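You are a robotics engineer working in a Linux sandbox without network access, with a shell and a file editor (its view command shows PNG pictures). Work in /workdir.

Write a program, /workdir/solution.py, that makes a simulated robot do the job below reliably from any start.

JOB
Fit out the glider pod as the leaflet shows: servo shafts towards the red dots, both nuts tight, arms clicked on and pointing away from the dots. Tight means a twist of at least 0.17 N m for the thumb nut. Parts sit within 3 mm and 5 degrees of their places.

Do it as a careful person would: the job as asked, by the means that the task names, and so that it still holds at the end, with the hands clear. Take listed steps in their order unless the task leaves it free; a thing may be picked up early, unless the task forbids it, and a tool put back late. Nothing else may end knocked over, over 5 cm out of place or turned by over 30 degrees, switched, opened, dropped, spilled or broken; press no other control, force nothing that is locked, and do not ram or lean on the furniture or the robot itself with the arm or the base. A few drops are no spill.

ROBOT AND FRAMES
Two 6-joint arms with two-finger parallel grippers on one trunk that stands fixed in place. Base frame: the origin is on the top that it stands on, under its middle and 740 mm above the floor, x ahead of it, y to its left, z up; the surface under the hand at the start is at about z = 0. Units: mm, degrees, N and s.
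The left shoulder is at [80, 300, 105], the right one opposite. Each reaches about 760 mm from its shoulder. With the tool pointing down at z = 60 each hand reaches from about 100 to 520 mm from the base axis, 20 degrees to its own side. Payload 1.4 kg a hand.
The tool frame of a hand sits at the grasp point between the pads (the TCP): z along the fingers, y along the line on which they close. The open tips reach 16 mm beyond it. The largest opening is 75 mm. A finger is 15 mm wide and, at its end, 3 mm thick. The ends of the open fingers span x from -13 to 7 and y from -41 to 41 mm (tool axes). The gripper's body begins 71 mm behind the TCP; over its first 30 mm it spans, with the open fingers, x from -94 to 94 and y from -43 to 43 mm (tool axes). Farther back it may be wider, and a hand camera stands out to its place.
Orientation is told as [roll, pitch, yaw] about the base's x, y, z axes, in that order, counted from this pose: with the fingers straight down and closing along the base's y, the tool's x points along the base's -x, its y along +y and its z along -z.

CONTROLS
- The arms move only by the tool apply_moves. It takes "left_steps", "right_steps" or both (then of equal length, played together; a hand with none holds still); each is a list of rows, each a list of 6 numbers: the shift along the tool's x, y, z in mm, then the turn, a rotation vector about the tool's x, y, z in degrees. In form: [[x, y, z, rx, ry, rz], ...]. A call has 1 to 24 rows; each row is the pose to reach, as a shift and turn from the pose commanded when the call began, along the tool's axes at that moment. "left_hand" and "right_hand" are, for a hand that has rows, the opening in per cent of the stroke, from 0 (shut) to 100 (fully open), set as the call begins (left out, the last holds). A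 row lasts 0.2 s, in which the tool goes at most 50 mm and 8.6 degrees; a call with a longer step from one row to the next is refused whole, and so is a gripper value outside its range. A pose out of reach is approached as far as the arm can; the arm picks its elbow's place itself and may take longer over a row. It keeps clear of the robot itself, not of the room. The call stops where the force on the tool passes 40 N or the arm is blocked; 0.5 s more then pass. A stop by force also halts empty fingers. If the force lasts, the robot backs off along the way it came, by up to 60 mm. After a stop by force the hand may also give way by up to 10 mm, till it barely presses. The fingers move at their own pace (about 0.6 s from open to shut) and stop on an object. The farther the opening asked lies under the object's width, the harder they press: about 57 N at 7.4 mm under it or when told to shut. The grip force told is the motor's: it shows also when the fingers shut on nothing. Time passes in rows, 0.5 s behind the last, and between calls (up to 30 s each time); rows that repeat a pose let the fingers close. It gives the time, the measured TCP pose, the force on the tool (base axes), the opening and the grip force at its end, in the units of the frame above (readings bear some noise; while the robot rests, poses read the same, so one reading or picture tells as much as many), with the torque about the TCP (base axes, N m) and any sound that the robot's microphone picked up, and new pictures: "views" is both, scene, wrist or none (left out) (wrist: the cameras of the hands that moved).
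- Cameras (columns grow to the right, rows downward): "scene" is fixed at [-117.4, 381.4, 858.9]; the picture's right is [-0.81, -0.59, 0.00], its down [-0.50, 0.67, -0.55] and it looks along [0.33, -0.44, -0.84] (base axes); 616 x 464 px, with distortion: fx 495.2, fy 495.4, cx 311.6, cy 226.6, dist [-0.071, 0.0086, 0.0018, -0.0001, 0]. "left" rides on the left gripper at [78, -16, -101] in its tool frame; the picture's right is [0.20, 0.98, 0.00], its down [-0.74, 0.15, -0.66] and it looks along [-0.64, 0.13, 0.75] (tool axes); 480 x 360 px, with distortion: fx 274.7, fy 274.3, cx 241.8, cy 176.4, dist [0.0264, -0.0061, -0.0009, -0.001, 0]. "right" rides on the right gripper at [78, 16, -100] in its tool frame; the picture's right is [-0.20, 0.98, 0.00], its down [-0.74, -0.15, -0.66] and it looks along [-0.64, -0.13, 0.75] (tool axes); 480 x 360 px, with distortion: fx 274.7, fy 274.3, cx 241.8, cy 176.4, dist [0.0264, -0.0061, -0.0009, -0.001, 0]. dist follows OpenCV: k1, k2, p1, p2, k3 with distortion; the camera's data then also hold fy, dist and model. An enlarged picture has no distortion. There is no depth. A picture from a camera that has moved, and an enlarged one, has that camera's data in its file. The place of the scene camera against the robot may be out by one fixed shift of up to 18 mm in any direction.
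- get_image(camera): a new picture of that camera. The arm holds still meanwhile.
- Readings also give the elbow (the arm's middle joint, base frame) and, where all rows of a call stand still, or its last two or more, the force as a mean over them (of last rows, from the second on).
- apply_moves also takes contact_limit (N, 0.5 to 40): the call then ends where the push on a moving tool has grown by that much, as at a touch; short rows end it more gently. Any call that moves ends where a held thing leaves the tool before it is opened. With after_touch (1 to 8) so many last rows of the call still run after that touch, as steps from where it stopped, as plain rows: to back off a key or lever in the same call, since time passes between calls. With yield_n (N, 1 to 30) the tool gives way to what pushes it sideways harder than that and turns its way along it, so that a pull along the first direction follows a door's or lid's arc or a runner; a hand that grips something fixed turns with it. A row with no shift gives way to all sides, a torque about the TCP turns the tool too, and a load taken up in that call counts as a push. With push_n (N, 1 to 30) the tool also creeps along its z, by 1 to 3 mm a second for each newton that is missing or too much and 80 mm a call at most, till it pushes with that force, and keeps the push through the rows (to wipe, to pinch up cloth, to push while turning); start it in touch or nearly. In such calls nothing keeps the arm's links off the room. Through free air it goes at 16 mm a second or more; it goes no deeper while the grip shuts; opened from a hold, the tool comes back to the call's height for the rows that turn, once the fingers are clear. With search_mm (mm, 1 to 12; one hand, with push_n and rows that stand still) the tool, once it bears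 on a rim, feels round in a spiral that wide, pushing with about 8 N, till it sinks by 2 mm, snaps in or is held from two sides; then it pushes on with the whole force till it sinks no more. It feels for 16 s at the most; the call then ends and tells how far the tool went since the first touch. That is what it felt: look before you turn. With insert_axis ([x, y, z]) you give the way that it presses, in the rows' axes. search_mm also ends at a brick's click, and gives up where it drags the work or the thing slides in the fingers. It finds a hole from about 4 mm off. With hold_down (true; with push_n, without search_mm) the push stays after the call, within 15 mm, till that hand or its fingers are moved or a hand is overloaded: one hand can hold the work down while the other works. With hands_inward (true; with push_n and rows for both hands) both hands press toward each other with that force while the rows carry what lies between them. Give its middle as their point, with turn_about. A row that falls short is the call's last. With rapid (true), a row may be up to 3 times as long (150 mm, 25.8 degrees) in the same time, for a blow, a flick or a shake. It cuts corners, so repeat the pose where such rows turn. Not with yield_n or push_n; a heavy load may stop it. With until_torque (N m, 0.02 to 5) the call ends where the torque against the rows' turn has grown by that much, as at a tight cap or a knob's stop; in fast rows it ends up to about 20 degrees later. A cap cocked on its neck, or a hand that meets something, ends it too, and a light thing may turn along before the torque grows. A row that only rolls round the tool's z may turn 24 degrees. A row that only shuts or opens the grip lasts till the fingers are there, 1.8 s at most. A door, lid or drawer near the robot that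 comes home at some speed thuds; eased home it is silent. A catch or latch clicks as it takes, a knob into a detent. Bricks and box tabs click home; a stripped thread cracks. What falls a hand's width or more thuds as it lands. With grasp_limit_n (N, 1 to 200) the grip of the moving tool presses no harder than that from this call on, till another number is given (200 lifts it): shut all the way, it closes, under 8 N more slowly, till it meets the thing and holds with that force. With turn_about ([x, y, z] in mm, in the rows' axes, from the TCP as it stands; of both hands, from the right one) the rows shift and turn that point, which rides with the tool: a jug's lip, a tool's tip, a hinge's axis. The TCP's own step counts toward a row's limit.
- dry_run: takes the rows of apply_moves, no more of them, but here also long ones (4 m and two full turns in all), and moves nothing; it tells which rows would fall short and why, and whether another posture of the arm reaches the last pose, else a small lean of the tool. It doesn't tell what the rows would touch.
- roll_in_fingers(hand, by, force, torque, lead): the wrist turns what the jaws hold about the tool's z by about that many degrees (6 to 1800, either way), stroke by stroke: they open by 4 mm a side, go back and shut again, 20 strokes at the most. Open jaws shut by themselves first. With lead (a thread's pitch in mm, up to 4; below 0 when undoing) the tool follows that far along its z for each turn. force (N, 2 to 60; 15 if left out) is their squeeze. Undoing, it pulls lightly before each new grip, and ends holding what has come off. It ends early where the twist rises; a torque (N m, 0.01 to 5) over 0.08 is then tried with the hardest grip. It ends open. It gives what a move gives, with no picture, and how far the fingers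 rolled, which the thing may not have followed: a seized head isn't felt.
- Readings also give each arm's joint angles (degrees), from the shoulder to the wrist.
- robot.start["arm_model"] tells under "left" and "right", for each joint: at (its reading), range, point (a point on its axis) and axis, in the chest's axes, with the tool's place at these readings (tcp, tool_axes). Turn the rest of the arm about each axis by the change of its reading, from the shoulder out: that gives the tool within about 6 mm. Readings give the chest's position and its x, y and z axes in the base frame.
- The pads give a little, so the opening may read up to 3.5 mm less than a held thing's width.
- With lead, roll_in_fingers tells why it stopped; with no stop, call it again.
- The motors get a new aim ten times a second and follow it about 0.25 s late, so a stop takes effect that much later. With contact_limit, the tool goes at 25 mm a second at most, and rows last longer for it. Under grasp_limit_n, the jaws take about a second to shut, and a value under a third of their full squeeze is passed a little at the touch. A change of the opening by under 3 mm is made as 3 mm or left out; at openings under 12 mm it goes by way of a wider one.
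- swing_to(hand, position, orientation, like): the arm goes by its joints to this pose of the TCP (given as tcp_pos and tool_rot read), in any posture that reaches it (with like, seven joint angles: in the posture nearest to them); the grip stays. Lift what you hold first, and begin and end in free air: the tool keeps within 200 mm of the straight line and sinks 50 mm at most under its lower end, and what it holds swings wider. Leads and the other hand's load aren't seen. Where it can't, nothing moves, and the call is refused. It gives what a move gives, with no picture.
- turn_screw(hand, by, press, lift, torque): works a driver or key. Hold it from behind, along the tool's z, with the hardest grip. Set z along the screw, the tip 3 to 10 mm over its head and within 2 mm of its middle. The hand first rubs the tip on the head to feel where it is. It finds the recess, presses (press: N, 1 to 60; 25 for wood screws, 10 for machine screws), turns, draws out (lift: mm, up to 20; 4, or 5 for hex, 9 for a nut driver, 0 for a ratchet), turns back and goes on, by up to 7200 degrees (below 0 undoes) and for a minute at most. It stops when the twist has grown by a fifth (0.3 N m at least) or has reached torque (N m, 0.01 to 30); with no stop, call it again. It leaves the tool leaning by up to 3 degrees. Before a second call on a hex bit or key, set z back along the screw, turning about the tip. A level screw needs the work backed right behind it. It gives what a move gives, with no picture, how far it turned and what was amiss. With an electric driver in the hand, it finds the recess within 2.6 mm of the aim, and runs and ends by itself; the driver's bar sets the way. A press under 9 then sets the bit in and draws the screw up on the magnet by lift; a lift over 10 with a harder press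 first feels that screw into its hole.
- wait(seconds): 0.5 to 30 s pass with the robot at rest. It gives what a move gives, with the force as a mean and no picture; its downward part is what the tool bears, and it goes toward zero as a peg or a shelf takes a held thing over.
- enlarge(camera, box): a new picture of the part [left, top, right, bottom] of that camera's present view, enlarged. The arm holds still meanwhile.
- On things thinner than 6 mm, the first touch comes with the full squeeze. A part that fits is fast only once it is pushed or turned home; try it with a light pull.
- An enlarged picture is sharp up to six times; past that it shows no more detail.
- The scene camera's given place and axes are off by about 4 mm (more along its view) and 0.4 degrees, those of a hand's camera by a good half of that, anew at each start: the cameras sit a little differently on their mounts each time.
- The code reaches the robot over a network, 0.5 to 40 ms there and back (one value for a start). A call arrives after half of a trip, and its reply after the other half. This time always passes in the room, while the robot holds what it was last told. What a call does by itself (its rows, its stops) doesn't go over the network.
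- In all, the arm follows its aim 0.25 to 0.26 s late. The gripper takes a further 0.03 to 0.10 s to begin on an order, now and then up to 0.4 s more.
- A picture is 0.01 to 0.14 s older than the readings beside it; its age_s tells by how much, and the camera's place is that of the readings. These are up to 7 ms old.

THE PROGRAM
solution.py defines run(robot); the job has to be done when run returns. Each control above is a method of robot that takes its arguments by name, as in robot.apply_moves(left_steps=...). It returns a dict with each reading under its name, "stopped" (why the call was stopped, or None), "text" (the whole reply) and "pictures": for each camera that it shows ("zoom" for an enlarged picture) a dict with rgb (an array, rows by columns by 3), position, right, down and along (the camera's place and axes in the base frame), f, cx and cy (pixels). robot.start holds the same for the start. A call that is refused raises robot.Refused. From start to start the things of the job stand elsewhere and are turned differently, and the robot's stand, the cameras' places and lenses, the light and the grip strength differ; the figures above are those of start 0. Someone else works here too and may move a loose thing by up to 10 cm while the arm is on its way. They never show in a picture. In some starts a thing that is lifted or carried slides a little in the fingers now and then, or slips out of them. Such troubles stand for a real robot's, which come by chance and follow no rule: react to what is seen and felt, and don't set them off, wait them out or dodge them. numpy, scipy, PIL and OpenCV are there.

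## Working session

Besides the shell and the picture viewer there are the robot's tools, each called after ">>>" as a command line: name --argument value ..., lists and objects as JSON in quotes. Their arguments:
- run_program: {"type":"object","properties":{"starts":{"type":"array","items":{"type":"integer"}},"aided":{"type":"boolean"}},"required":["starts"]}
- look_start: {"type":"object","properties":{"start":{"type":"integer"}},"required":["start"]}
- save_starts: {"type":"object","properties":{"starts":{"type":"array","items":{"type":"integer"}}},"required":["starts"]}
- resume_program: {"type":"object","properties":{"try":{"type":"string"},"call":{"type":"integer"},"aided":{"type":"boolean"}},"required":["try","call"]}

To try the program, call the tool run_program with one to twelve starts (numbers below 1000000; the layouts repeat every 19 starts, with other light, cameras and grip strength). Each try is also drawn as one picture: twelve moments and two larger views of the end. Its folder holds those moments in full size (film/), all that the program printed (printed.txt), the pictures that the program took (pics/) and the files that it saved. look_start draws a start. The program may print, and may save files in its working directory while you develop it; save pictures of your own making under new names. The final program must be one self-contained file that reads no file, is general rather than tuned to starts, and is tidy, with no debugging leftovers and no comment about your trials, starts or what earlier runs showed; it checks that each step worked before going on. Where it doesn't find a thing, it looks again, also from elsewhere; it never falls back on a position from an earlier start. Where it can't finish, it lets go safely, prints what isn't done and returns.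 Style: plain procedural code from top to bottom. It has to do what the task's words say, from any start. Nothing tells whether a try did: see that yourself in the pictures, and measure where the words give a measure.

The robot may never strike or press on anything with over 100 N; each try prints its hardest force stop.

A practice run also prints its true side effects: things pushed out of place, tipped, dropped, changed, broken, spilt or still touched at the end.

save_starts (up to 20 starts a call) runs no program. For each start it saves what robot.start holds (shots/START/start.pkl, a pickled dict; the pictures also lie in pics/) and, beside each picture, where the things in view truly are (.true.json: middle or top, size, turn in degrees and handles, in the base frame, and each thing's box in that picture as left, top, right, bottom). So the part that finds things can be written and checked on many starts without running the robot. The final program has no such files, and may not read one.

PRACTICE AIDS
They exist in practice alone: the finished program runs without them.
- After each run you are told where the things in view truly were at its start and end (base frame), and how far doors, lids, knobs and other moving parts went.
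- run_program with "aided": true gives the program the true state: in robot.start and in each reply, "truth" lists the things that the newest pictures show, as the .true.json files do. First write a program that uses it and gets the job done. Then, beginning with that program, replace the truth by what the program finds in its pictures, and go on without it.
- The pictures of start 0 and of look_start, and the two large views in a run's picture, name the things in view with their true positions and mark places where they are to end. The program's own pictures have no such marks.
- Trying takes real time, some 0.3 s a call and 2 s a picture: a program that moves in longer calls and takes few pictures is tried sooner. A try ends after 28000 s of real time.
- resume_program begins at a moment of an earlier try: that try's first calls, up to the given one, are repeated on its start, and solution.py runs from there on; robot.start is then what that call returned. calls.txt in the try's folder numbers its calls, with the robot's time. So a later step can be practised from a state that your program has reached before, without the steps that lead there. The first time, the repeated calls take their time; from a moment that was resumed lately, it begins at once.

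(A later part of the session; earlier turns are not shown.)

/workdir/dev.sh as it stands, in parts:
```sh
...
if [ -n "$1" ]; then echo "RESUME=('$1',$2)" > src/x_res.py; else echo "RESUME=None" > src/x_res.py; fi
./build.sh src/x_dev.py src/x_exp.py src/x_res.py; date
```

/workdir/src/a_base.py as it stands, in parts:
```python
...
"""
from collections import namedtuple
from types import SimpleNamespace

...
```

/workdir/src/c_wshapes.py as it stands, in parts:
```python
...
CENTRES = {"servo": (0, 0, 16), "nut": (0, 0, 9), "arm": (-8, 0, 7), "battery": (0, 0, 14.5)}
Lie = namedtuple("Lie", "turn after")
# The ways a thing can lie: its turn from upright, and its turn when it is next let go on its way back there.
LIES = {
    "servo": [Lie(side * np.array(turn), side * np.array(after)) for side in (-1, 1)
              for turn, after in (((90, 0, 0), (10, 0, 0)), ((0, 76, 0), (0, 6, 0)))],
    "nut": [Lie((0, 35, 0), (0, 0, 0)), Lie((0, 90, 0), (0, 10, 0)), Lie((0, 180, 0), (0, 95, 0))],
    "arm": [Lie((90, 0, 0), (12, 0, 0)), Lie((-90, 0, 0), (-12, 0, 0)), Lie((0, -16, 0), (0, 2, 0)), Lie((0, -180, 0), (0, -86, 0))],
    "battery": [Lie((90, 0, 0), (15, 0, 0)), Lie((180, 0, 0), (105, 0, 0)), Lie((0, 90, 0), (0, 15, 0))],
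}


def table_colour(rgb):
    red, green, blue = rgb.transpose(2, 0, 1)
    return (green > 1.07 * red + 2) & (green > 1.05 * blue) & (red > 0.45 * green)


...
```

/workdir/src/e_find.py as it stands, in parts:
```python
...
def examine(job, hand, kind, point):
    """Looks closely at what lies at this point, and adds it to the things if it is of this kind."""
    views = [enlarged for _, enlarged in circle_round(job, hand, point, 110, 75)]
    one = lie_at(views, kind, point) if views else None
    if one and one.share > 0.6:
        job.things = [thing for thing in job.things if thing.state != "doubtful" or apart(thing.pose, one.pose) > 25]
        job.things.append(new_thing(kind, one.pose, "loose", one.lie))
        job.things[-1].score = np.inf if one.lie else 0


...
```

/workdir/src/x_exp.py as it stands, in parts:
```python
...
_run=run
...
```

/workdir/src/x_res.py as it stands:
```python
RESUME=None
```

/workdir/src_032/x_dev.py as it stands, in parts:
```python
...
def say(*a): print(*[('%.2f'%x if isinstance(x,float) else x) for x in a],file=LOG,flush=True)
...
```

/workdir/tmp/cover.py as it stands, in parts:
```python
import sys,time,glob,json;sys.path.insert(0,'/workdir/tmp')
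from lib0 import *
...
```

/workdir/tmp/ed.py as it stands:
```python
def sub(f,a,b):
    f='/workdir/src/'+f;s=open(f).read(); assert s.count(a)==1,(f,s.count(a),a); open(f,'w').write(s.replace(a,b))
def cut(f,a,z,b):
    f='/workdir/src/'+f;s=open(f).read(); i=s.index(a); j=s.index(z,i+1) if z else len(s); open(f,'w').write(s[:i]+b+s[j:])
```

>>> run_program --starts '[114,117,140,141,144,146]' --aided true

```text
start 114: the program crashed; ended at 248 s after 168 calls; force stops 0; side effects: none; picture: runs/033_start114/film.png
truly, at the start (base frame, mm): standard servo middle [398.0, -132.0, 23.0], turned -71.0 degrees; standard servo middle [329.0, 180.0, 23.0], turned -80.0 degrees; clamp frame middle [314.0, -85.0, 18.0], turned -90.0 degrees; receiver battery middle [245.0, 281.0, 15.0], turned -135.0 degrees; servo arm middle [182.0, -243.0, 21.0], turned -90.0 degrees; servo arm middle [234.0, -243.0, 21.0], turned -90.0 degrees; servo arm middle [286.0, -243.0, 21.0], turned -90.0 degrees; thumb nut middle [404.0, -300.0, 7.0], turned 134.0 degrees; thumb nut middle [226.0, -365.0, 7.0], turned -72.0 degrees; top spar middle [294.0, 343.0, 15.0], turned 0.0 degrees; top spar middle [294.0, 374.0, 15.0], turned 0.0 degrees; trailing edge strip middle [294.0, 405.0, 18.0], turned 0.0 degrees; leading edge strip middle [294.0, 436.0, 20.0], turned 0.0 degrees; slotted spar middle [294.0, 467.0, 19.0], turned 0.0 degrees; slotted spar middle [294.0, 498.0, 19.0], turned 0.0 degrees; glider leaflet middle [543.0, -30.0, 133.0], turned -90.0 degrees
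truly, at the end (base frame, mm): standard servo middle [362.0, 203.0, 10.0], turned 72.0 degrees; standard servo middle [324.0, 120.0, 23.0], turned 137.0 degrees; clamp frame middle [314.0, -85.0, 18.0], turned -90.0 degrees; receiver battery middle [245.0, 281.0, 15.0], turned -135.0 degrees; servo arm middle [182.0, -243.0, 21.0], turned -90.0 degrees; servo arm middle [234.0, -243.0, 21.0], turned -90.0 degrees; servo arm middle [286.0, -243.0, 21.0], turned -90.0 degrees; thumb nut middle [404.0, -300.0, 7.0], turned 134.0 degrees; thumb nut middle [226.0, -365.0, 7.0], turned -72.0 degrees; top spar middle [294.0, 343.0, 15.0], turned 0.0 degrees; top spar middle [294.0, 374.0, 15.0], turned 0.0 degrees; trailing edge strip middle [294.0, 405.0, 18.0], turned 0.0 degrees; leading edge strip middle [294.0, 436.0, 20.0], turned 0.0 degrees; glider leaflet middle [543.0, -30.0, 133.0], turned -90.0 degrees; slotted spar middle [294.0, 467.0, 19.0], turned 0.0 degrees; slotted spar middle [294.0, 498.0, 19.0], turned 0.0 degrees
Traceback (most recent call last):
  File "solution.py", line 1819, in run
    try: _run(robot)
         ~~~~^^^^^^^
  File "solution.py", line 1713, in run
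    fit_out(job)
    ~~~~~~~^^^^^
  File "solution.py", line 1870, in fit_out
    for kind,goal in goals(job.pod.pose): fit_part(job,kind,goal)
                                          ~~~~~~~~^^^^^^^^^^^^^^^
  File "solution.py", line 1864, in fit_part
    try: return _fit_part2(job,kind,goal)
                ~~~~~~~~~~^^^^^^^^^^^^^^^
  File "solution.py", line 1814, in fit_part
    return _fit_part(job,kind,goal)
  File "solution.py", line 1773, in g
    r=f(*a,**k);after(r,*a,**k);return r
  File "solution.py", line 1685, in fit_part
    look_around(job, way.hand, way.thing)
    ~~~~~~~~~~~^^^^^^^^^^^^^^^^^^^^^^^^^^
  File "solution.py", line 1773, in g
    r=f(*a,**k);after(r,*a,**k);return r
                ~~~~~^^^^^^^^^^
  File "solution.py", line 1823, in <lambda>
    spy('look_around',lambda r,job,h,p: (say('  around',[(t.kind+'?'*(t.state=='doubtful')+'~'*bool(t.lie),*np.round(t.pose[:3,3]).astype(int).tolist()) for t in job.things if t.state!='fitted']),checkpoint(job)))
                                                                                                                                                                                                    ~~~~~~~~~~^^^^^
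  File "solution.py", line 1759, in checkpoint
    r=job.robot;job.robot=None;pickle.dump((job,more),open('ck_%d.pkl'%NCALL[0],'wb'));job.robot=r;say('CK',NCALL[0])
                               ~~~~~~~~~~~^^^^^^^^^^^^^^^^^^^^^^^^^^^^^^^^^^^^^^^^^^^^
_pickle.PicklingError: Can't pickle <class '<run_path>.Lie'>: import of module '<run_path>' failed

During handling of the above exception, another exception occurred:

Traceback (most recent call last):
  File "solution.py", line 1820, in run
    finally: dump(LAST['job']);say('END',NCALL[0])
             ~~~~^^^^^^^^^^^^^
  File "solution.py", line 1757, in dump
    r=job.robot;job.robot=None;pickle.dump((VIEWS,FITS,job),open('views.pkl','wb'));job.robot=r
                               ~~~~~~~~~~~^^^^^^^^^^^^^^^^^^^^^^^^^^^^^^^^^^^^^^^^^
_pickle.PicklingError: Can't pickle <class '<run_path>.Lie'>: import of module '<run_path>' failed

start 117: the program crashed; ended at 357 s after 284 calls; force stops 0; side effects: none; picture: runs/033_start117/film.png
truly, at the start (base frame, mm): standard servo middle [152.0, 159.0, 23.0], turned -113.0 degrees; standard servo middle [307.0, 97.0, 23.0], turned 35.0 degrees; standard servo middle [401.0, -82.0, 23.0], turned 45.0 degrees; clamp frame middle [314.0, -185.0, 18.0], turned -90.0 degrees; receiver battery middle [289.0, -37.0, 15.0], turned 66.0 degrees; servo arm middle [182.0, -343.0, 21.0], turned -90.0 degrees; servo arm middle [234.0, -343.0, 21.0], turned -90.0 degrees; servo arm middle [286.0, -343.0, 21.0], turned -90.0 degrees; thumb nut middle [241.0, -278.0, 7.0], turned -135.0 degrees; thumb nut middle [380.0, -350.0, 7.0], turned -139.0 degrees; trailing edge strip middle [294.0, 305.0, 18.0], turned 0.0 degrees; top spar middle [294.0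, 274.0, 15.0], turned 0.0 degrees; leading edge strip middle [294.0, 336.0, 20.0], turned 0.0 degrees; top spar middle [294.0, 243.0, 15.0], turned 0.0 degrees; slotted spar middle [294.0, 367.0, 19.0], turned 0.0 degrees; slotted spar middle [294.0, 398.0, 19.0], turned 0.0 degrees
truly, at the end (base frame, mm): standard servo middle [152.0, 159.0, 23.0], turned -113.0 degrees; standard servo middle [185.0, -145.0, 53.0], turned -90.0 degrees; standard servo middle [373.0, -33.0, 10.0], turned 87.0 degrees; clamp frame middle [314.0, -185.0, 18.0], turned -90.0 degrees; receiver battery middle [289.0, -37.0, 15.0], turned 66.0 degrees; servo arm middle [182.0, -343.0, 21.0], turned -90.0 degrees; servo arm middle [234.0, -343.0, 21.0], turned -90.0 degrees; servo arm middle [286.0, -343.0, 21.0], turned -90.0 degrees; thumb nut middle [241.0, -278.0, 7.0], turned -135.0 degrees; thumb nut middle [380.0, -350.0, 7.0], turned -139.0 degrees; slotted spar middle [294.0, 367.0, 19.0], turned 0.0 degrees; slotted spar middle [294.0, 398.0, 19.0], turned 0.0 degrees; leading edge strip middle [294.0, 336.0, 20.0], turned 0.0 degrees; glider leaflet middle [554.0, -134.0, 133.0], turned -90.0 degrees; trailing edge strip middle [294.0, 305.0, 18.0], turned 0.0 degrees; top spar middle [294.0, 274.0, 15.0], turned 0.0 degrees
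Traceback (most recent call last):
  File "solution.py", line 1819, in run
    try: _run(robot)
         ~~~~^^^^^^^
  File "solution.py", line 1713, in run
    fit_out(job)
    ~~~~~~~^^^^^
  File "solution.py", line 1870, in fit_out
    for kind,goal in goals(job.pod.pose): fit_part(job,kind,goal)
                                          ~~~~~~~~^^^^^^^^^^^^^^^
  File "solution.py", line 1864, in fit_part
    try: return _fit_part2(job,kind,goal)
                ~~~~~~~~~~^^^^^^^^^^^^^^^
  File "solution.py", line 1814, in fit_part
    return _fit_part(job,kind,goal)
  File "solution.py", line 1773, in g
    r=f(*a,**k);after(r,*a,**k);return r
  File "solution.py", line 1685, in fit_part
    look_around(job, way.hand, way.thing)
    ~~~~~~~~~~~^^^^^^^^^^^^^^^^^^^^^^^^^^
  File "solution.py", line 1773, in g
    r=f(*a,**k);after(r,*a,**k);return r
                ~~~~~^^^^^^^^^^
  File "solution.py", line 1823, in <lambda>
    spy('look_around',lambda r,job,h,p: (say('  around',[(t.kind+'?'*(t.state=='doubtful')+'~'*bool(t.lie),*np.round(t.pose[:3,3]).astype(int).tolist()) for t in job.things if t.state!='fitted']),checkpoint(job)))
                                                                                                                                                                                                    ~~~~~~~~~~^^^^^
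  File "solution.py", line 1759, in checkpoint
    r=job.robot;job.robot=None;pickle.dump((job,more),open('ck_%d.pkl'%NCALL[0],'wb'));job.robot=r;say('CK',NCALL[0])
                               ~~~~~~~~~~~^^^^^^^^^^^^^^^^^^^^^^^^^^^^^^^^^^^^^^^^^^^^
_pickle.PicklingError: Can't pickle <class '<run_path>.Lie'>: import of module '<run_path>' failed

During handling of the above exception, another exception occurred:

Traceback (most recent call last):
  File "solution.py", line 1820, in run
    finally: dump(LAST['job']);say('END',NCALL[0])
             ~~~~^^^^^^^^^^^^^
  File "solution.py", line 1757, in dump
    r=job.robot;job.robot=None;pickle.dump((VIEWS,FITS,job),open('views.pkl','wb'));job.robot=r
                               ~~~~~~~~~~~^^^^^^^^^^^^^^^^^^^^^^^^^^^^^^^^^^^^^^^^^
_pickle.PicklingError: Can't pickle <class '<run_path>.Lie'>: import of module '<run_path>' failed

start 140: the program crashed; ended at 238 s after 173 calls; force stops 0; side effects: none; picture: runs/033_start140/film.png
truly, at the start (base frame, mm): standard servo middle [303.0, 262.0, 23.0], turned -162.0 degrees; standard servo middle [482.0, 133.0, 23.0], turned -111.0 degrees; standard servo middle [389.0, 95.0, 23.0], turned -35.0 degrees; clamp frame middle [414.0, -85.0, 18.0], turned -90.0 degrees; receiver battery middle [496.0, -5.0, 15.0], turned -110.0 degrees; servo arm middle [282.0, -243.0, 21.0], turned -90.0 degrees; servo arm middle [334.0, -243.0, 21.0], turned -90.0 degrees; servo arm middle [386.0, -243.0, 21.0], turned -90.0 degrees; thumb nut middle [496.0, -155.0, 7.0], turned -139.0 degrees; thumb nut middle [357.0, -166.0, 7.0], turned -6.0 degrees; top spar middle [394.0, 343.0, 15.0], turned 0.0 degrees; top spar middle [394.0, 374.0, 15.0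], turned 0.0 degrees; trailing edge strip middle [394.0, 405.0, 18.0], turned 0.0 degrees; leading edge strip middle [394.0, 436.0, 20.0], turned 0.0 degrees; slotted spar middle [394.0, 467.0, 19.0], turned 0.0 degrees; slotted spar middle [394.0, 498.0, 19.0], turned 0.0 degrees
truly, at the end (base frame, mm): standard servo middle [303.0, 262.0, 23.0], turned -162.0 degrees; standard servo middle [482.0, 133.0, 23.0], turned -111.0 degrees; standard servo middle [379.0, 225.0, 10.0], turned 42.0 degrees; clamp frame middle [414.0, -85.0, 18.0], turned -90.0 degrees; receiver battery middle [496.0, -5.0, 15.0], turned -110.0 degrees; servo arm middle [282.0, -243.0, 21.0], turned -90.0 degrees; servo arm middle [334.0, -243.0, 21.0], turned -90.0 degrees; servo arm middle [386.0, -243.0, 21.0], turned -90.0 degrees; thumb nut middle [496.0, -155.0, 7.0], turned -139.0 degrees; thumb nut middle [357.0, -166.0, 7.0], turned -6.0 degrees; top spar middle [394.0, 343.0, 15.0], turned 0.0 degrees; top spar middle [394.0, 374.0, 15.0], turned 0.0 degrees; trailing edge strip middle [394.0, 405.0, 18.0], turned 0.0 degrees; leading edge strip middle [394.0, 436.0, 20.0], turned 0.0 degrees; slotted spar middle [394.0, 467.0, 19.0], turned 0.0 degrees; slotted spar middle [394.0, 498.0, 19.0], turned 0.0 degrees
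Traceback (most recent call last):
  File "solution.py", line 1819, in run
    try: _run(robot)
         ~~~~^^^^^^^
  File "solution.py", line 1713, in run
    fit_out(job)
    ~~~~~~~^^^^^
  File "solution.py", line 1870, in fit_out
    for kind,goal in goals(job.pod.pose): fit_part(job,kind,goal)
                                          ~~~~~~~~^^^^^^^^^^^^^^^
  File "solution.py", line 1864, in fit_part
    try: return _fit_part2(job,kind,goal)
                ~~~~~~~~~~^^^^^^^^^^^^^^^
  File "solution.py", line 1814, in fit_part
    return _fit_part(job,kind,goal)
  File "solution.py", line 1773, in g
    r=f(*a,**k);after(r,*a,**k);return r
  File "solution.py", line 1685, in fit_part
    look_around(job, way.hand, way.thing)
    ~~~~~~~~~~~^^^^^^^^^^^^^^^^^^^^^^^^^^
  File "solution.py", line 1773, in g
    r=f(*a,**k);after(r,*a,**k);return r
                ~~~~~^^^^^^^^^^
  File "solution.py", line 1823, in <lambda>
    spy('look_around',lambda r,job,h,p: (say('  around',[(t.kind+'?'*(t.state=='doubtful')+'~'*bool(t.lie),*np.round(t.pose[:3,3]).astype(int).tolist()) for t in job.things if t.state!='fitted']),checkpoint(job)))
                                                                                                                                                                                                    ~~~~~~~~~~^^^^^
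  File "solution.py", line 1759, in checkpoint
    r=job.robot;job.robot=None;pickle.dump((job,more),open('ck_%d.pkl'%NCALL[0],'wb'));job.robot=r;say('CK',NCALL[0])
                               ~~~~~~~~~~~^^^^^^^^^^^^^^^^^^^^^^^^^^^^^^^^^^^^^^^^^^^^
_pickle.PicklingError: Can't pickle <class '<run_path>.Lie'>: import of module '<run_path>' failed

During handling of the above exception, another exception occurred:

Traceback (most recent call last):
  File "solution.py", line 1820, in run
    finally: dump(LAST['job']);say('END',NCALL[0])
             ~~~~^^^^^^^^^^^^^
  File "solution.py", line 1757, in dump
    r=job.robot;job.robot=None;pickle.dump((VIEWS,FITS,job),open('views.pkl','wb'));job.robot=r
                               ~~~~~~~~~~~^^^^^^^^^^^^^^^^^^^^^^^^^^^^^^^^^^^^^^^^^
_pickle.PicklingError: Can't pickle <class '<run_path>.Lie'>: import of module '<run_path>' failed

start 141: the program crashed; ended at 242 s after 167 calls; force stops 0; side effects: none; picture: runs/033_start141/film.png
truly, at the start (base frame, mm): standard servo middle [490.0, -164.0, 23.0], turned -151.0 degrees; standard servo middle [367.0, 82.0, 23.0], turned 112.0 degrees; standard servo middle [461.0, 178.0, 23.0], turned -161.0 degrees; clamp frame middle [414.0, -185.0, 18.0], turned -90.0 degrees; receiver battery middle [482.0, -291.0, 15.0], turned -88.0 degrees; servo arm middle [282.0, -343.0, 21.0], turned -90.0 degrees; servo arm middle [334.0, -343.0, 21.0], turned -90.0 degrees; servo arm middle [386.0, -343.0, 21.0], turned -90.0 degrees; thumb nut middle [104.0, -134.0, 7.0], turned 0.0 degrees; trailing edge strip middle [394.0, 305.0, 18.0], turned 0.0 degrees; top spar middle [394.0, 274.0, 15.0], turned 0.0 degrees; leading edge strip middle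 [394.0, 336.0, 20.0], turned 0.0 degrees; top spar middle [394.0, 243.0, 15.0], turned 0.0 degrees; slotted spar middle [394.0, 367.0, 19.0], turned 0.0 degrees; slotted spar middle [394.0, 398.0, 19.0], turned 0.0 degrees; wing joiner rod middle [467.0, 525.0, 24.0], turned -90.0 degrees
truly, at the end (base frame, mm): standard servo middle [490.0, -164.0, 23.0], turned -151.0 degrees; standard servo middle [402.0, 179.0, 25.0], turned 118.0 degrees; standard servo middle [461.0, 178.0, 23.0], turned -161.0 degrees; clamp frame middle [414.0, -185.0, 18.0], turned -90.0 degrees; receiver battery middle [482.0, -291.0, 15.0], turned -88.0 degrees; servo arm middle [282.0, -343.0, 21.0], turned -90.0 degrees; servo arm middle [334.0, -343.0, 21.0], turned -90.0 degrees; servo arm middle [386.0, -343.0, 21.0], turned -90.0 degrees; thumb nut middle [104.0, -134.0, 7.0], turned 0.0 degrees; thumb nut middle [205.0, -477.0, 7.0], turned 158.0 degrees; top spar middle [394.0, 243.0, 15.0], turned 0.0 degrees; top spar middle [394.0, 274.0, 15.0], turned 0.0 degrees; trailing edge strip middle [394.0, 305.0, 18.0], turned 0.0 degrees; leading edge strip middle [394.0, 336.0, 20.0], turned 0.0 degrees; slotted spar middle [394.0, 367.0, 19.0], turned 0.0 degrees; slotted spar middle [394.0, 398.0, 19.0], turned 0.0 degrees
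Traceback (most recent call last):
  File "solution.py", line 1819, in run
    try: _run(robot)
         ~~~~^^^^^^^
  File "solution.py", line 1713, in run
    fit_out(job)
    ~~~~~~~^^^^^
  File "solution.py", line 1870, in fit_out
    for kind,goal in goals(job.pod.pose): fit_part(job,kind,goal)
                                          ~~~~~~~~^^^^^^^^^^^^^^^
  File "solution.py", line 1864, in fit_part
    try: return _fit_part2(job,kind,goal)
                ~~~~~~~~~~^^^^^^^^^^^^^^^
  File "solution.py", line 1814, in fit_part
    return _fit_part(job,kind,goal)
  File "solution.py", line 1773, in g
    r=f(*a,**k);after(r,*a,**k);return r
  File "solution.py", line 1685, in fit_part
    look_around(job, way.hand, way.thing)
    ~~~~~~~~~~~^^^^^^^^^^^^^^^^^^^^^^^^^^
  File "solution.py", line 1773, in g
    r=f(*a,**k);after(r,*a,**k);return r
                ~~~~~^^^^^^^^^^
  File "solution.py", line 1823, in <lambda>
    spy('look_around',lambda r,job,h,p: (say('  around',[(t.kind+'?'*(t.state=='doubtful')+'~'*bool(t.lie),*np.round(t.pose[:3,3]).astype(int).tolist()) for t in job.things if t.state!='fitted']),checkpoint(job)))
                                                                                                                                                                                                    ~~~~~~~~~~^^^^^
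  File "solution.py", line 1759, in checkpoint
    r=job.robot;job.robot=None;pickle.dump((job,more),open('ck_%d.pkl'%NCALL[0],'wb'));job.robot=r;say('CK',NCALL[0])
                               ~~~~~~~~~~~^^^^^^^^^^^^^^^^^^^^^^^^^^^^^^^^^^^^^^^^^^^^
_pickle.PicklingError: Can't pickle <class '<run_path>.Lie'>: import of module '<run_path>' failed

During handling of the above exception, another exception occurred:

Traceback (most recent call last):
  File "solution.py", line 1820, in run
    finally: dump(LAST['job']);say('END',NCALL[0])
             ~~~~^^^^^^^^^^^^^
  File "solution.py", line 1757, in dump
    r=job.robot;job.robot=None;pickle.dump((VIEWS,FITS,job),open('views.pkl','wb'));job.robot=r
                               ~~~~~~~~~~~^^^^^^^^^^^^^^^^^^^^^^^^^^^^^^^^^^^^^^^^^
_pickle.PicklingError: Can't pickle <class '<run_path>.Lie'>: import of module '<run_path>' failed

start 144: the program crashed; ended at 248 s after 171 calls; force stops 0; side effects: none; picture: runs/033_start144/film.png
truly, at the start (base frame, mm): standard servo middle [355.0, 378.0, 23.0], turned -128.0 degrees; standard servo middle [438.0, 341.0, 23.0], turned -5.0 degrees; standard servo middle [472.0, 127.0, 23.0], turned 4.0 degrees; clamp frame middle [414.0, 15.0, 18.0], turned -90.0 degrees; receiver battery middle [391.0, 184.0, 15.0], turned -105.0 degrees; servo arm middle [282.0, -143.0, 21.0], turned -90.0 degrees; servo arm middle [334.0, -143.0, 21.0], turned -90.0 degrees; servo arm middle [386.0, -143.0, 21.0], turned -90.0 degrees; thumb nut middle [335.0, -179.0, 15.0], turned -165.0 degrees; thumb nut middle [353.0, -8.0, 7.0], turned -139.0 degrees; top spar middle [394.0, 443.0, 15.0], turned 0.0 degrees; top spar middle [394.0, 474.0, 15.0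], turned 0.0 degrees; trailing edge strip middle [394.0, 505.0, 18.0], turned 0.0 degrees; leading edge strip middle [394.0, 536.0, 20.0], turned 0.0 degrees; slotted spar middle [394.0, 567.0, 19.0], turned 0.0 degrees; glider leaflet middle [654.0, 115.0, 133.0], turned -90.0 degrees
truly, at the end (base frame, mm): standard servo middle [355.0, 378.0, 23.0], turned -128.0 degrees; standard servo middle [438.0, 341.0, 23.0], turned -5.0 degrees; standard servo middle [205.0, -130.0, 10.0], turned 56.0 degrees; clamp frame middle [414.0, 15.0, 18.0], turned -90.0 degrees; receiver battery middle [391.0, 184.0, 15.0], turned -105.0 degrees; servo arm middle [282.0, -143.0, 21.0], turned -90.0 degrees; servo arm middle [334.0, -143.0, 21.0], turned -90.0 degrees; servo arm middle [386.0, -143.0, 21.0], turned -90.0 degrees; thumb nut middle [335.0, -179.0, 15.0], turned -165.0 degrees; thumb nut middle [353.0, -8.0, 7.0], turned -139.0 degrees
Traceback (most recent call last):
  File "solution.py", line 1819, in run
    try: _run(robot)
         ~~~~^^^^^^^
  File "solution.py", line 1713, in run
    fit_out(job)
    ~~~~~~~^^^^^
  File "solution.py", line 1870, in fit_out
    for kind,goal in goals(job.pod.pose): fit_part(job,kind,goal)
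                                          ~~~~~~~~^^^^^^^^^^^^^^^
  File "solution.py", line 1864, in fit_part
    try: return _fit_part2(job,kind,goal)
                ~~~~~~~~~~^^^^^^^^^^^^^^^
  File "solution.py", line 1814, in fit_part
    return _fit_part(job,kind,goal)
  File "solution.py", line 1773, in g
    r=f(*a,**k);after(r,*a,**k);return r
  File "solution.py", line 1685, in fit_part
    look_around(job, way.hand, way.thing)
    ~~~~~~~~~~~^^^^^^^^^^^^^^^^^^^^^^^^^^
  File "solution.py", line 1773, in g
    r=f(*a,**k);after(r,*a,**k);return r
                ~~~~~^^^^^^^^^^
  File "solution.py", line 1823, in <lambda>
    spy('look_around',lambda r,job,h,p: (say('  around',[(t.kind+'?'*(t.state=='doubtful')+'~'*bool(t.lie),*np.round(t.pose[:3,3]).astype(int).tolist()) for t in job.things if t.state!='fitted']),checkpoint(job)))
                                                                                                                                                                                                    ~~~~~~~~~~^^^^^
  File "solution.py", line 1759, in checkpoint
    r=job.robot;job.robot=None;pickle.dump((job,more),open('ck_%d.pkl'%NCALL[0],'wb'));job.robot=r;say('CK',NCALL[0])
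                               ~~~~~~~~~~~^^^^^^^^^^^^^^^^^^^^^^^^^^^^^^^^^^^^^^^^^^^^
_pickle.PicklingError: Can't pickle <class '<run_path>.Lie'>: import of module '<run_path>' failed

During handling of the above exception, another exception occurred:

Traceback (most recent call last):
  File "solution.py", line 1820, in run
    finally: dump(LAST['job']);say('END',NCALL[0])
             ~~~~^^^^^^^^^^^^^
  File "solution.py", line 1757, in dump
    r=job.robot;job.robot=None;pickle.dump((VIEWS,FITS,job),open('views.pkl','wb'));job.robot=r
                               ~~~~~~~~~~~^^^^^^^^^^^^^^^^^^^^^^^^^^^^^^^^^^^^^^^^^
_pickle.PicklingError: Can't pickle <class '<run_path>.Lie'>: import of module '<run_path>' failed

start 146: the program crashed; ended at 244 s after 170 calls; force stops 0; side effects: none; picture: runs/033_start146/film.png
truly, at the start (base frame, mm): standard servo middle [323.0, 294.0, 23.0], turned 1.0 degrees; standard servo middle [389.0, 197.0, 23.0], turned -15.0 degrees; clamp frame middle [414.0, -35.0, 18.0], turned -90.0 degrees; receiver battery middle [452.0, 181.0, 15.0], turned 108.0 degrees; servo arm middle [282.0, -193.0, 21.0], turned -90.0 degrees; servo arm middle [334.0, -193.0, 21.0], turned -90.0 degrees; servo arm middle [386.0, -193.0, 21.0], turned -90.0 degrees; thumb nut middle [411.0, -247.0, 15.0], turned 14.0 degrees; thumb nut middle [336.0, -123.0, 7.0], turned 151.0 degrees; top spar middle [394.0, 393.0, 15.0], turned 0.0 degrees; top spar middle [394.0, 424.0, 15.0], turned 0.0 degrees; trailing edge strip middle [394.0, 455.0, 18.0], turned 0.0 degrees; leading edge strip middle [394.0, 486.0, 20.0], turned 0.0 degrees; slotted spar middle [394.0, 517.0, 19.0], turned 0.0 degrees; slotted spar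 middle [394.0, 548.0, 19.0], turned 0.0 degrees; glider leaflet middle [638.0, 34.0, 133.0], turned -89.0 degrees
truly, at the end (base frame, mm): standard servo middle [323.0, 294.0, 23.0], turned 1.0 degrees; standard servo middle [480.0, 20.0, 23.0], turned -157.0 degrees; standard servo middle [440.0, 272.0, 10.0], turned -65.0 degrees; clamp frame middle [414.0, -35.0, 18.0], turned -90.0 degrees; receiver battery middle [452.0, 181.0, 15.0], turned 108.0 degrees; servo arm middle [282.0, -193.0, 21.0], turned -90.0 degrees; servo arm middle [334.0, -193.0, 21.0], turned -90.0 degrees; thumb nut middle [411.0, -247.0, 15.0], turned 14.0 degrees; top spar middle [394.0, 393.0, 15.0], turned 0.0 degrees; top spar middle [394.0, 424.0, 15.0], turned 0.0 degrees; trailing edge strip middle [394.0, 455.0, 18.0], turned 0.0 degrees; leading edge strip middle [394.0, 486.0, 20.0], turned 0.0 degrees; glider leaflet middle [638.0, 34.0, 133.0], turned -89.0 degrees; slotted spar middle [394.0, 517.0, 19.0], turned 0.0 degrees; slotted spar middle [394.0, 548.0, 19.0], turned 0.0 degrees
Traceback (most recent call last):
  File "solution.py", line 1819, in run
    try: _run(robot)
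         ~~~~^^^^^^^
  File "solution.py", line 1713, in run
    fit_out(job)
    ~~~~~~~^^^^^
  File "solution.py", line 1870, in fit_out
    for kind,goal in goals(job.pod.pose): fit_part(job,kind,goal)
                                          ~~~~~~~~^^^^^^^^^^^^^^^
  File "solution.py", line 1864, in fit_part
    try: return _fit_part2(job,kind,goal)
                ~~~~~~~~~~^^^^^^^^^^^^^^^
  File "solution.py", line 1814, in fit_part
    return _fit_part(job,kind,goal)
  File "solution.py", line 1773, in g
    r=f(*a,**k);after(r,*a,**k);return r
  File "solution.py", line 1685, in fit_part
    look_around(job, way.hand, way.thing)
    ~~~~~~~~~~~^^^^^^^^^^^^^^^^^^^^^^^^^^
  File "solution.py", line 1773, in g
    r=f(*a,**k);after(r,*a,**k);return r
                ~~~~~^^^^^^^^^^
  File "solution.py", line 1823, in <lambda>
    spy('look_around',lambda r,job,h,p: (say('  around',[(t.kind+'?'*(t.state=='doubtful')+'~'*bool(t.lie),*np.round(t.pose[:3,3]).astype(int).tolist()) for t in job.things if t.state!='fitted']),checkpoint(job)))
                                                                                                                                                                                                    ~~~~~~~~~~^^^^^
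  File "solution.py", line 1759, in checkpoint
    r=job.robot;job.robot=None;pickle.dump((job,more),open('ck_%d.pkl'%NCALL[0],'wb'));job.robot=r;say('CK',NCALL[0])
                               ~~~~~~~~~~~^^^^^^^^^^^^^^^^^^^^^^^^^^^^^^^^^^^^^^^^^^^^
_pickle.PicklingError: Can't pickle <class '<run_path>.Lie'>: import of module '<run_path>' failed

During handling of the above exception, another exception occurred:

Traceback (most recent call last):
  File "solution.py", line 1820, in run
    finally: dump(LAST['job']);say('END',NCALL[0])
             ~~~~^^^^^^^^^^^^^
  File "solution.py", line 1757, in dump
    r=job.robot;job.robot=None;pickle.dump((VIEWS,FITS,job),open('views.pkl','wb'));job.robot=r
                               ~~~~~~~~~~~^^^^^^^^^^^^^^^^^^^^^^^^^^^^^^^^^^^^^^^^^
_pickle.PicklingError: Can't pickle <class '<run_path>.Lie'>: import of module '<run_path>' failed
```

```bash
cd /workdir && python - <<'E'
import sys;sys.path.insert(0,'tmp')
from ed import *
f='c_wshapes.py'
cut(f,'Lie = namedtuple','def table_colour','''# The ways a thing can lie: its turn from upright, and its turn when it is next let go on its way back there.
LIES = {kind: [SimpleNamespace(turn=turn, after=after) for turn, after in turns] for kind, turns in {
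    "servo": [((90, 0, 0), (10, 0, 0)), ((-90, 0, 0), (-10, 0, 0)), ((0, 76, 0), (0, 6, 0)), ((0, -76, 0), (0, -6, 0))],
    "nut": [((0, 35, 0), (0, 0, 0)), ((0, 90, 0), (0, 10, 0)), ((0, 180, 0), (0, 95, 0))],
    "arm": [((90, 0, 0), (12, 0, 0)), ((-90, 0, 0), (-12, 0, 0)), ((0, -16, 0), (0, 2, 0)), ((0, -180, 0), (0, -86, 0))],
    "battery": [((90, 0, 0), (15, 0, 0)), ((180, 0, 0), (105, 0, 0)), ((0, 90, 0), (0, 15, 0))],
}.items()}


''')
sub('a_base.py','from collections import namedtuple\n','')
E
grep -h "DROP\|EXAM\| lie " runs/033_*/log.txt | cut -c1-170
# make the harness report crashes briefly instead of long tracebacks
python - <<'E'
import sys;sys.path.insert(0,'/workdir/tmp')
from ed import *
sub('x_exp.py',"    try: _run(robot)\n","    try: _run(robot)\n    except Exception:\n        import traceback;say(traceback.format_exc());print('CRASH',traceback.format_exc()[-300:])\n")
E
```

```text
DROP #141 servo [345. 225.   0.]
    lie search 3 servo (90, 0, 0) sh 0.69 at [358. 234.  10.]
    lie examine 3 servo (90, 0, 0) sh 0.79 at [359. 234.  10.]
  EXAM #168 v44 servo [353.14 218.88  10.  ] (90, 0, 0) sh 0.79 at [359. 234.  10.] true ([362.0, 203.0, 10.0], 72.0, 90)
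DROP #156 servo [315.  60.   0.]
    lie search 3 servo up sh 0.53 at [307.  47.   0.]
DROP #258 servo [375. -45.   0.]
    lie search 3 servo (-90, 0, 0) sh 0.72 at [377. -59.  10.]
    lie examine 3 servo (-90, 0, 0) sh 0.76 at [376. -58.  10.]
  EXAM #284 v58 servo [377.98 -42.65  10.  ] (-90, 0, 0) sh 0.76 at [376. -58.  10.] true ([373.0, -33.0, 10.0], 87.0, 90)
DROP #147 servo [405. 240.   0.]
    lie search 3 servo (90, 0, 0) sh 0.70 at [365. 254.  10.]
    lie examine 3 servo (90, 0, 0) sh 0.80 at [364. 255.  10.]
  EXAM #173 v44 servo [367.04 238.03  10.  ] (90, 0, 0) sh 0.80 at [364. 255.  10.] true ([379.0, 225.0, 10.0], 42.0, 90)
DROP #140 servo [360. 165.   0.]
    lie search 3 servo (0, -76, 0) sh 0.57 at [373. 188.  20.]
    lie examine 3 servo (0, -76, 0) sh 0.69 at [372. 190.  20.]
  EXAM #167 v44 servo [386.02 195.82  23.59] (0, -76, 0) sh 0.69 at [372. 190.  20.] true ([402.0, 179.0, 25.0], 118.0, 74)
DROP #145 servo [ 210. -120.    0.]
    lie search 3 servo (-90, 0, 0) sh 0.75 at [ 191. -125.   10.]
    lie examine 3 servo (-90, 0, 0) sh 0.79 at [ 191. -124.   10.]
  EXAM #171 v44 servo [ 207.1  -123.96   10.  ] (-90, 0, 0) sh 0.79 at [ 191. -124.   10.] true ([205.0, -130.0, 10.0], 56.0, 90)
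DROP #144 servo [435. 300.   0.]
    lie search 3 servo (90, 0, 0) sh 0.68 at [421. 274.  10.]
    lie examine 3 servo (90, 0, 0) sh 0.78 at [421. 274.  10.]
  EXAM #170 v44 servo [436.69 273.77  10.  ] (90, 0, 0) sh 0.78 at [421. 274.  10.] true ([440.0, 272.0, 10.0], -65.0, 90)
```

```bash
cd /workdir && sed -i 's/if one.share > 0.55:\r\?$/if one.share > 0.45:/; s/if one and one.share > 0.6:/if one and one.share > 0.55:/' src/e_find.py && grep -n "share > 0.[45]5" src/e_find.py; ./build.sh src/x_dev.py src/x_exp.py src/x_res.py src/x_drop2.py
```

```text
239:    if one and one.share > 0.55:
255:            if one.share > 0.45:
1869 solution.py
```

>>> run_program --starts '[114,117,140,141,144,146]' --aided true

```text
start 114: the simulator could not run this start; take another

start 117: the program ran to its end; ended at 5467 s after 3462 calls; force stops 24, the hardest at 48 N; side effects: none; picture: runs/034_start117/film.png
truly, at the start (base frame, mm): standard servo middle [152.0, 159.0, 23.0], turned -113.0 degrees; standard servo middle [307.0, 97.0, 23.0], turned 35.0 degrees; standard servo middle [401.0, -82.0, 23.0], turned 45.0 degrees; clamp frame middle [314.0, -185.0, 18.0], turned -90.0 degrees; receiver battery middle [289.0, -37.0, 15.0], turned 66.0 degrees; servo arm middle [182.0, -343.0, 21.0], turned -90.0 degrees; servo arm middle [234.0, -343.0, 21.0], turned -90.0 degrees; servo arm middle [286.0, -343.0, 21.0], turned -90.0 degrees; thumb nut middle [241.0, -278.0, 7.0], turned -135.0 degrees; thumb nut middle [380.0, -350.0, 7.0], turned -139.0 degrees; trailing edge strip middle [294.0, 305.0, 18.0], turned 0.0 degrees; top spar middle [294.0, 274.0, 15.0], turned 0.0 degrees; leading edge strip middle [294.0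, 336.0, 20.0], turned 0.0 degrees; top spar middle [294.0, 243.0, 15.0], turned 0.0 degrees; slotted spar middle [294.0, 367.0, 19.0], turned 0.0 degrees; slotted spar middle [294.0, 398.0, 19.0], turned 0.0 degrees
truly, at the end (base frame, mm): standard servo middle [185.0, -100.0, 53.0], turned -90.0 degrees; standard servo middle [185.0, -55.0, 53.0], turned -90.0 degrees; standard servo middle [185.0, -145.0, 53.0], turned -90.0 degrees; clamp frame middle [185.0, -99.0, 60.0], turned 90.0 degrees; receiver battery middle [185.0, 53.0, 57.0], turned -90.0 degrees; servo arm middle [185.0, -145.0, 76.0], turned -89.0 degrees; servo arm middle [341.0, -368.0, 3.0], turned -143.0 degrees; thumb nut middle [185.0, -190.0, 69.0], turned -81.0 degrees; thumb nut middle [185.0, -10.0, 69.0], turned -45.0 degrees; slotted spar middle [294.0, 367.0, 19.0], turned 0.0 degrees; slotted spar middle [294.0, 398.0, 19.0], turned 0.0 degrees; leading edge strip middle [294.0, 336.0, 20.0], turned 0.0 degrees; trailing edge strip middle [293.0, 305.0, 18.0], turned 0.0 degrees; top spar middle [294.0, 274.0, 15.0], turned 0.0 degrees; top spar middle [293.0, 243.0, 15.0], turned 0.0 degrees; wing joiner rod middle [367.0, 525.0, 24.0], turned -90.0 degrees
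The pod is fitted out.

start 140: the program did not end by itself; ended at 3509 s after 2844 calls; force stops 1, the hardest at 40 N; side effects: none; picture: runs/034_start140/film.png
truly, at the start (base frame, mm): standard servo middle [303.0, 262.0, 23.0], turned -162.0 degrees; standard servo middle [482.0, 133.0, 23.0], turned -111.0 degrees; standard servo middle [389.0, 95.0, 23.0], turned -35.0 degrees; clamp frame middle [414.0, -85.0, 18.0], turned -90.0 degrees; receiver battery middle [496.0, -5.0, 15.0], turned -110.0 degrees; servo arm middle [282.0, -243.0, 21.0], turned -90.0 degrees; servo arm middle [334.0, -243.0, 21.0], turned -90.0 degrees; servo arm middle [386.0, -243.0, 21.0], turned -90.0 degrees; thumb nut middle [496.0, -155.0, 7.0], turned -139.0 degrees; thumb nut middle [357.0, -166.0, 7.0], turned -6.0 degrees; top spar middle [394.0, 343.0, 15.0], turned 0.0 degrees; top spar middle [394.0, 374.0, 15.0], turned 0.0 degrees; trailing edge strip middle [394.0, 405.0, 18.0], turned 0.0 degrees; leading edge strip middle [394.0, 436.0, 20.0], turned 0.0 degrees; slotted spar middle [394.0, 467.0, 19.0], turned 0.0 degrees; slotted spar middle [394.0, 498.0, 19.0], turned 0.0 degrees
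truly, at the end (base frame, mm): standard servo middle [336.0, 215.0, 10.0], turned 92.0 degrees; standard servo middle [285.0, -45.0, 53.0], turned -90.0 degrees; standard servo middle [285.0, 0.0, 53.0], turned -90.0 degrees; clamp frame middle [286.0, 0.0, 60.0], turned -90.0 degrees; receiver battery middle [496.0, -5.0, 15.0], turned -110.0 degrees; servo arm middle [285.0, 0.0, 76.0], turned -89.0 degrees; servo arm middle [285.0, -45.0, 76.0], turned -89.0 degrees; servo arm middle [259.0, -352.0, 5.0], turned -148.0 degrees; thumb nut middle [396.0, 85.0, 12.0], turned 167.0 degrees; thumb nut middle [285.0, -90.0, 69.0], turned -141.0 degrees

start 141: the program ran to its end; ended at 5423 s after 4210 calls; force stops 1, the hardest at 42 N; side effects: none; picture: runs/034_start141/film.png
truly, at the start (base frame, mm): standard servo middle [490.0, -164.0, 23.0], turned -151.0 degrees; standard servo middle [367.0, 82.0, 23.0], turned 112.0 degrees; standard servo middle [461.0, 178.0, 23.0], turned -161.0 degrees; clamp frame middle [414.0, -185.0, 18.0], turned -90.0 degrees; receiver battery middle [482.0, -291.0, 15.0], turned -88.0 degrees; servo arm middle [282.0, -343.0, 21.0], turned -90.0 degrees; servo arm middle [334.0, -343.0, 21.0], turned -90.0 degrees; servo arm middle [386.0, -343.0, 21.0], turned -90.0 degrees; thumb nut middle [104.0, -134.0, 7.0], turned 0.0 degrees; trailing edge strip middle [394.0, 305.0, 18.0], turned 0.0 degrees; top spar middle [394.0, 274.0, 15.0], turned 0.0 degrees; leading edge strip middle [394.0, 336.0, 20.0], turned 0.0 degrees; top spar middle [394.0, 243.0, 15.0], turned 0.0 degrees; slotted spar middle [394.0, 367.0, 19.0], turned 0.0 degrees; slotted spar middle [394.0, 398.0, 19.0],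 turned 0.0 degrees; wing joiner rod middle [467.0, 525.0, 24.0], turned -90.0 degrees
truly, at the end (base frame, mm): 
The pod is fitted out.

start 144: the program ran to its end; ended at 7228 s after 5542 calls; force stops 0; side effects: none; picture: runs/034_start144/film.png
truly, at the start (base frame, mm): standard servo middle [355.0, 378.0, 23.0], turned -128.0 degrees; standard servo middle [438.0, 341.0, 23.0], turned -5.0 degrees; standard servo middle [472.0, 127.0, 23.0], turned 4.0 degrees; clamp frame middle [414.0, 15.0, 18.0], turned -90.0 degrees; receiver battery middle [391.0, 184.0, 15.0], turned -105.0 degrees; servo arm middle [282.0, -143.0, 21.0], turned -90.0 degrees; servo arm middle [334.0, -143.0, 21.0], turned -90.0 degrees; servo arm middle [386.0, -143.0, 21.0], turned -90.0 degrees; thumb nut middle [335.0, -179.0, 15.0], turned -165.0 degrees; thumb nut middle [353.0, -8.0, 7.0], turned -139.0 degrees; top spar middle [394.0, 443.0, 15.0], turned 0.0 degrees; top spar middle [394.0, 474.0, 15.0], turned 0.0 degrees; trailing edge strip middle [394.0, 505.0, 18.0], turned 0.0 degrees; leading edge strip middle [394.0, 536.0, 20.0], turned 0.0 degrees; slotted spar middle [394.0, 567.0, 19.0], turned 0.0 degrees; glider leaflet middle [654.0, 115.0, 133.0], turned -90.0 degrees
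truly, at the end (base frame, mm): standard servo middle [285.0, 55.0, 53.0], turned -90.0 degrees; standard servo middle [427.0, 360.0, 23.0], turned 95.0 degrees; standard servo middle [285.0, 100.0, 53.0], turned -90.0 degrees; clamp frame middle [285.0, 99.0, 60.0], turned -90.0 degrees; receiver battery middle [284.0, 253.0, 57.0], turned 90.0 degrees; servo arm middle [285.0, 55.0, 76.0], turned -90.0 degrees; servo arm middle [363.0, -249.0, 5.0], turned -36.0 degrees; servo arm middle [451.0, -132.0, 5.0], turned -112.0 degrees; thumb nut middle [285.0, 10.0, 69.0], turned -89.0 degrees; thumb nut middle [278.0, -68.0, 7.0], turned -107.0 degrees; top spar middle [394.0, 443.0, 15.0], turned 0.0 degrees; top spar middle [394.0, 474.0, 15.0], turned 0.0 degrees; trailing edge strip middle [394.0, 505.0, 18.0], turned 0.0 degrees; leading edge strip middle [394.0, 536.0, 20.0], turned 0.0 degrees; slotted spar middle [394.0, 567.0, 19.0], turned 0.0 degrees; slotted spar middle [394.0, 598.0, 19.0], turned 0.0 degrees
The pod is fitted out.

start 146: the program did not end by itself; ended at 5061 s after 4054 calls; force stops 0; side effects: none; picture: runs/034_start146/film.png
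truly, at the start (base frame, mm): standard servo middle [323.0, 294.0, 23.0], turned 1.0 degrees; standard servo middle [389.0, 197.0, 23.0], turned -15.0 degrees; clamp frame middle [414.0, -35.0, 18.0], turned -90.0 degrees; receiver battery middle [452.0, 181.0, 15.0], turned 108.0 degrees; servo arm middle [282.0, -193.0, 21.0], turned -90.0 degrees; servo arm middle [334.0, -193.0, 21.0], turned -90.0 degrees; servo arm middle [386.0, -193.0, 21.0], turned -90.0 degrees; thumb nut middle [411.0, -247.0, 15.0], turned 14.0 degrees; thumb nut middle [336.0, -123.0, 7.0], turned 151.0 degrees; top spar middle [394.0, 393.0, 15.0], turned 0.0 degrees; top spar middle [394.0, 424.0, 15.0], turned 0.0 degrees; trailing edge strip middle [394.0, 455.0, 18.0], turned 0.0 degrees; leading edge strip middle [394.0, 486.0, 20.0], turned 0.0 degrees; slotted spar middle [394.0, 517.0, 19.0], turned 0.0 degrees; slotted spar middle [394.0, 548.0, 19.0], turned 0.0 degrees; glider leaflet middle [638.0, 34.0, 133.0], turned -89.0 degrees
truly, at the end (base frame, mm): standard servo middle [285.0, 95.0, 53.0], turned -90.0 degrees; standard servo middle [285.0, 5.0, 53.0], turned -90.0 degrees; standard servo middle [285.0, 50.0, 53.0], turned -90.0 degrees; clamp frame middle [285.0, 51.0, 60.0], turned -90.0 degrees; receiver battery middle [285.0, 203.0, 57.0], turned -90.0 degrees; servo arm middle [183.0, -219.0, 5.0], turned -162.0 degrees; servo arm middle [285.0, 5.0, 76.0], turned -89.0 degrees; servo arm middle [435.0, -246.0, 5.0], turned -53.0 degrees; thumb nut middle [285.0, 140.0, 69.0], turned 163.0 degrees; top spar middle [394.0, 393.0, 15.0], turned 0.0 degrees; top spar middle [394.0, 424.0, 15.0], turned 0.0 degrees; trailing edge strip middle [394.0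, 455.0, 18.0], turned 0.0 degrees; leading edge strip middle [394.0, 486.0, 20.0], turned 0.0 degrees; slotted spar middle [394.0, 517.0, 19.0], turned 0.0 degrees; slotted spar middle [394.0, 548.0, 19.0], turned 0.0 degrees; wing joiner rod middle [467.0, 675.0, 24.0], turned -90.0 degrees
The pod is fitted out.
```

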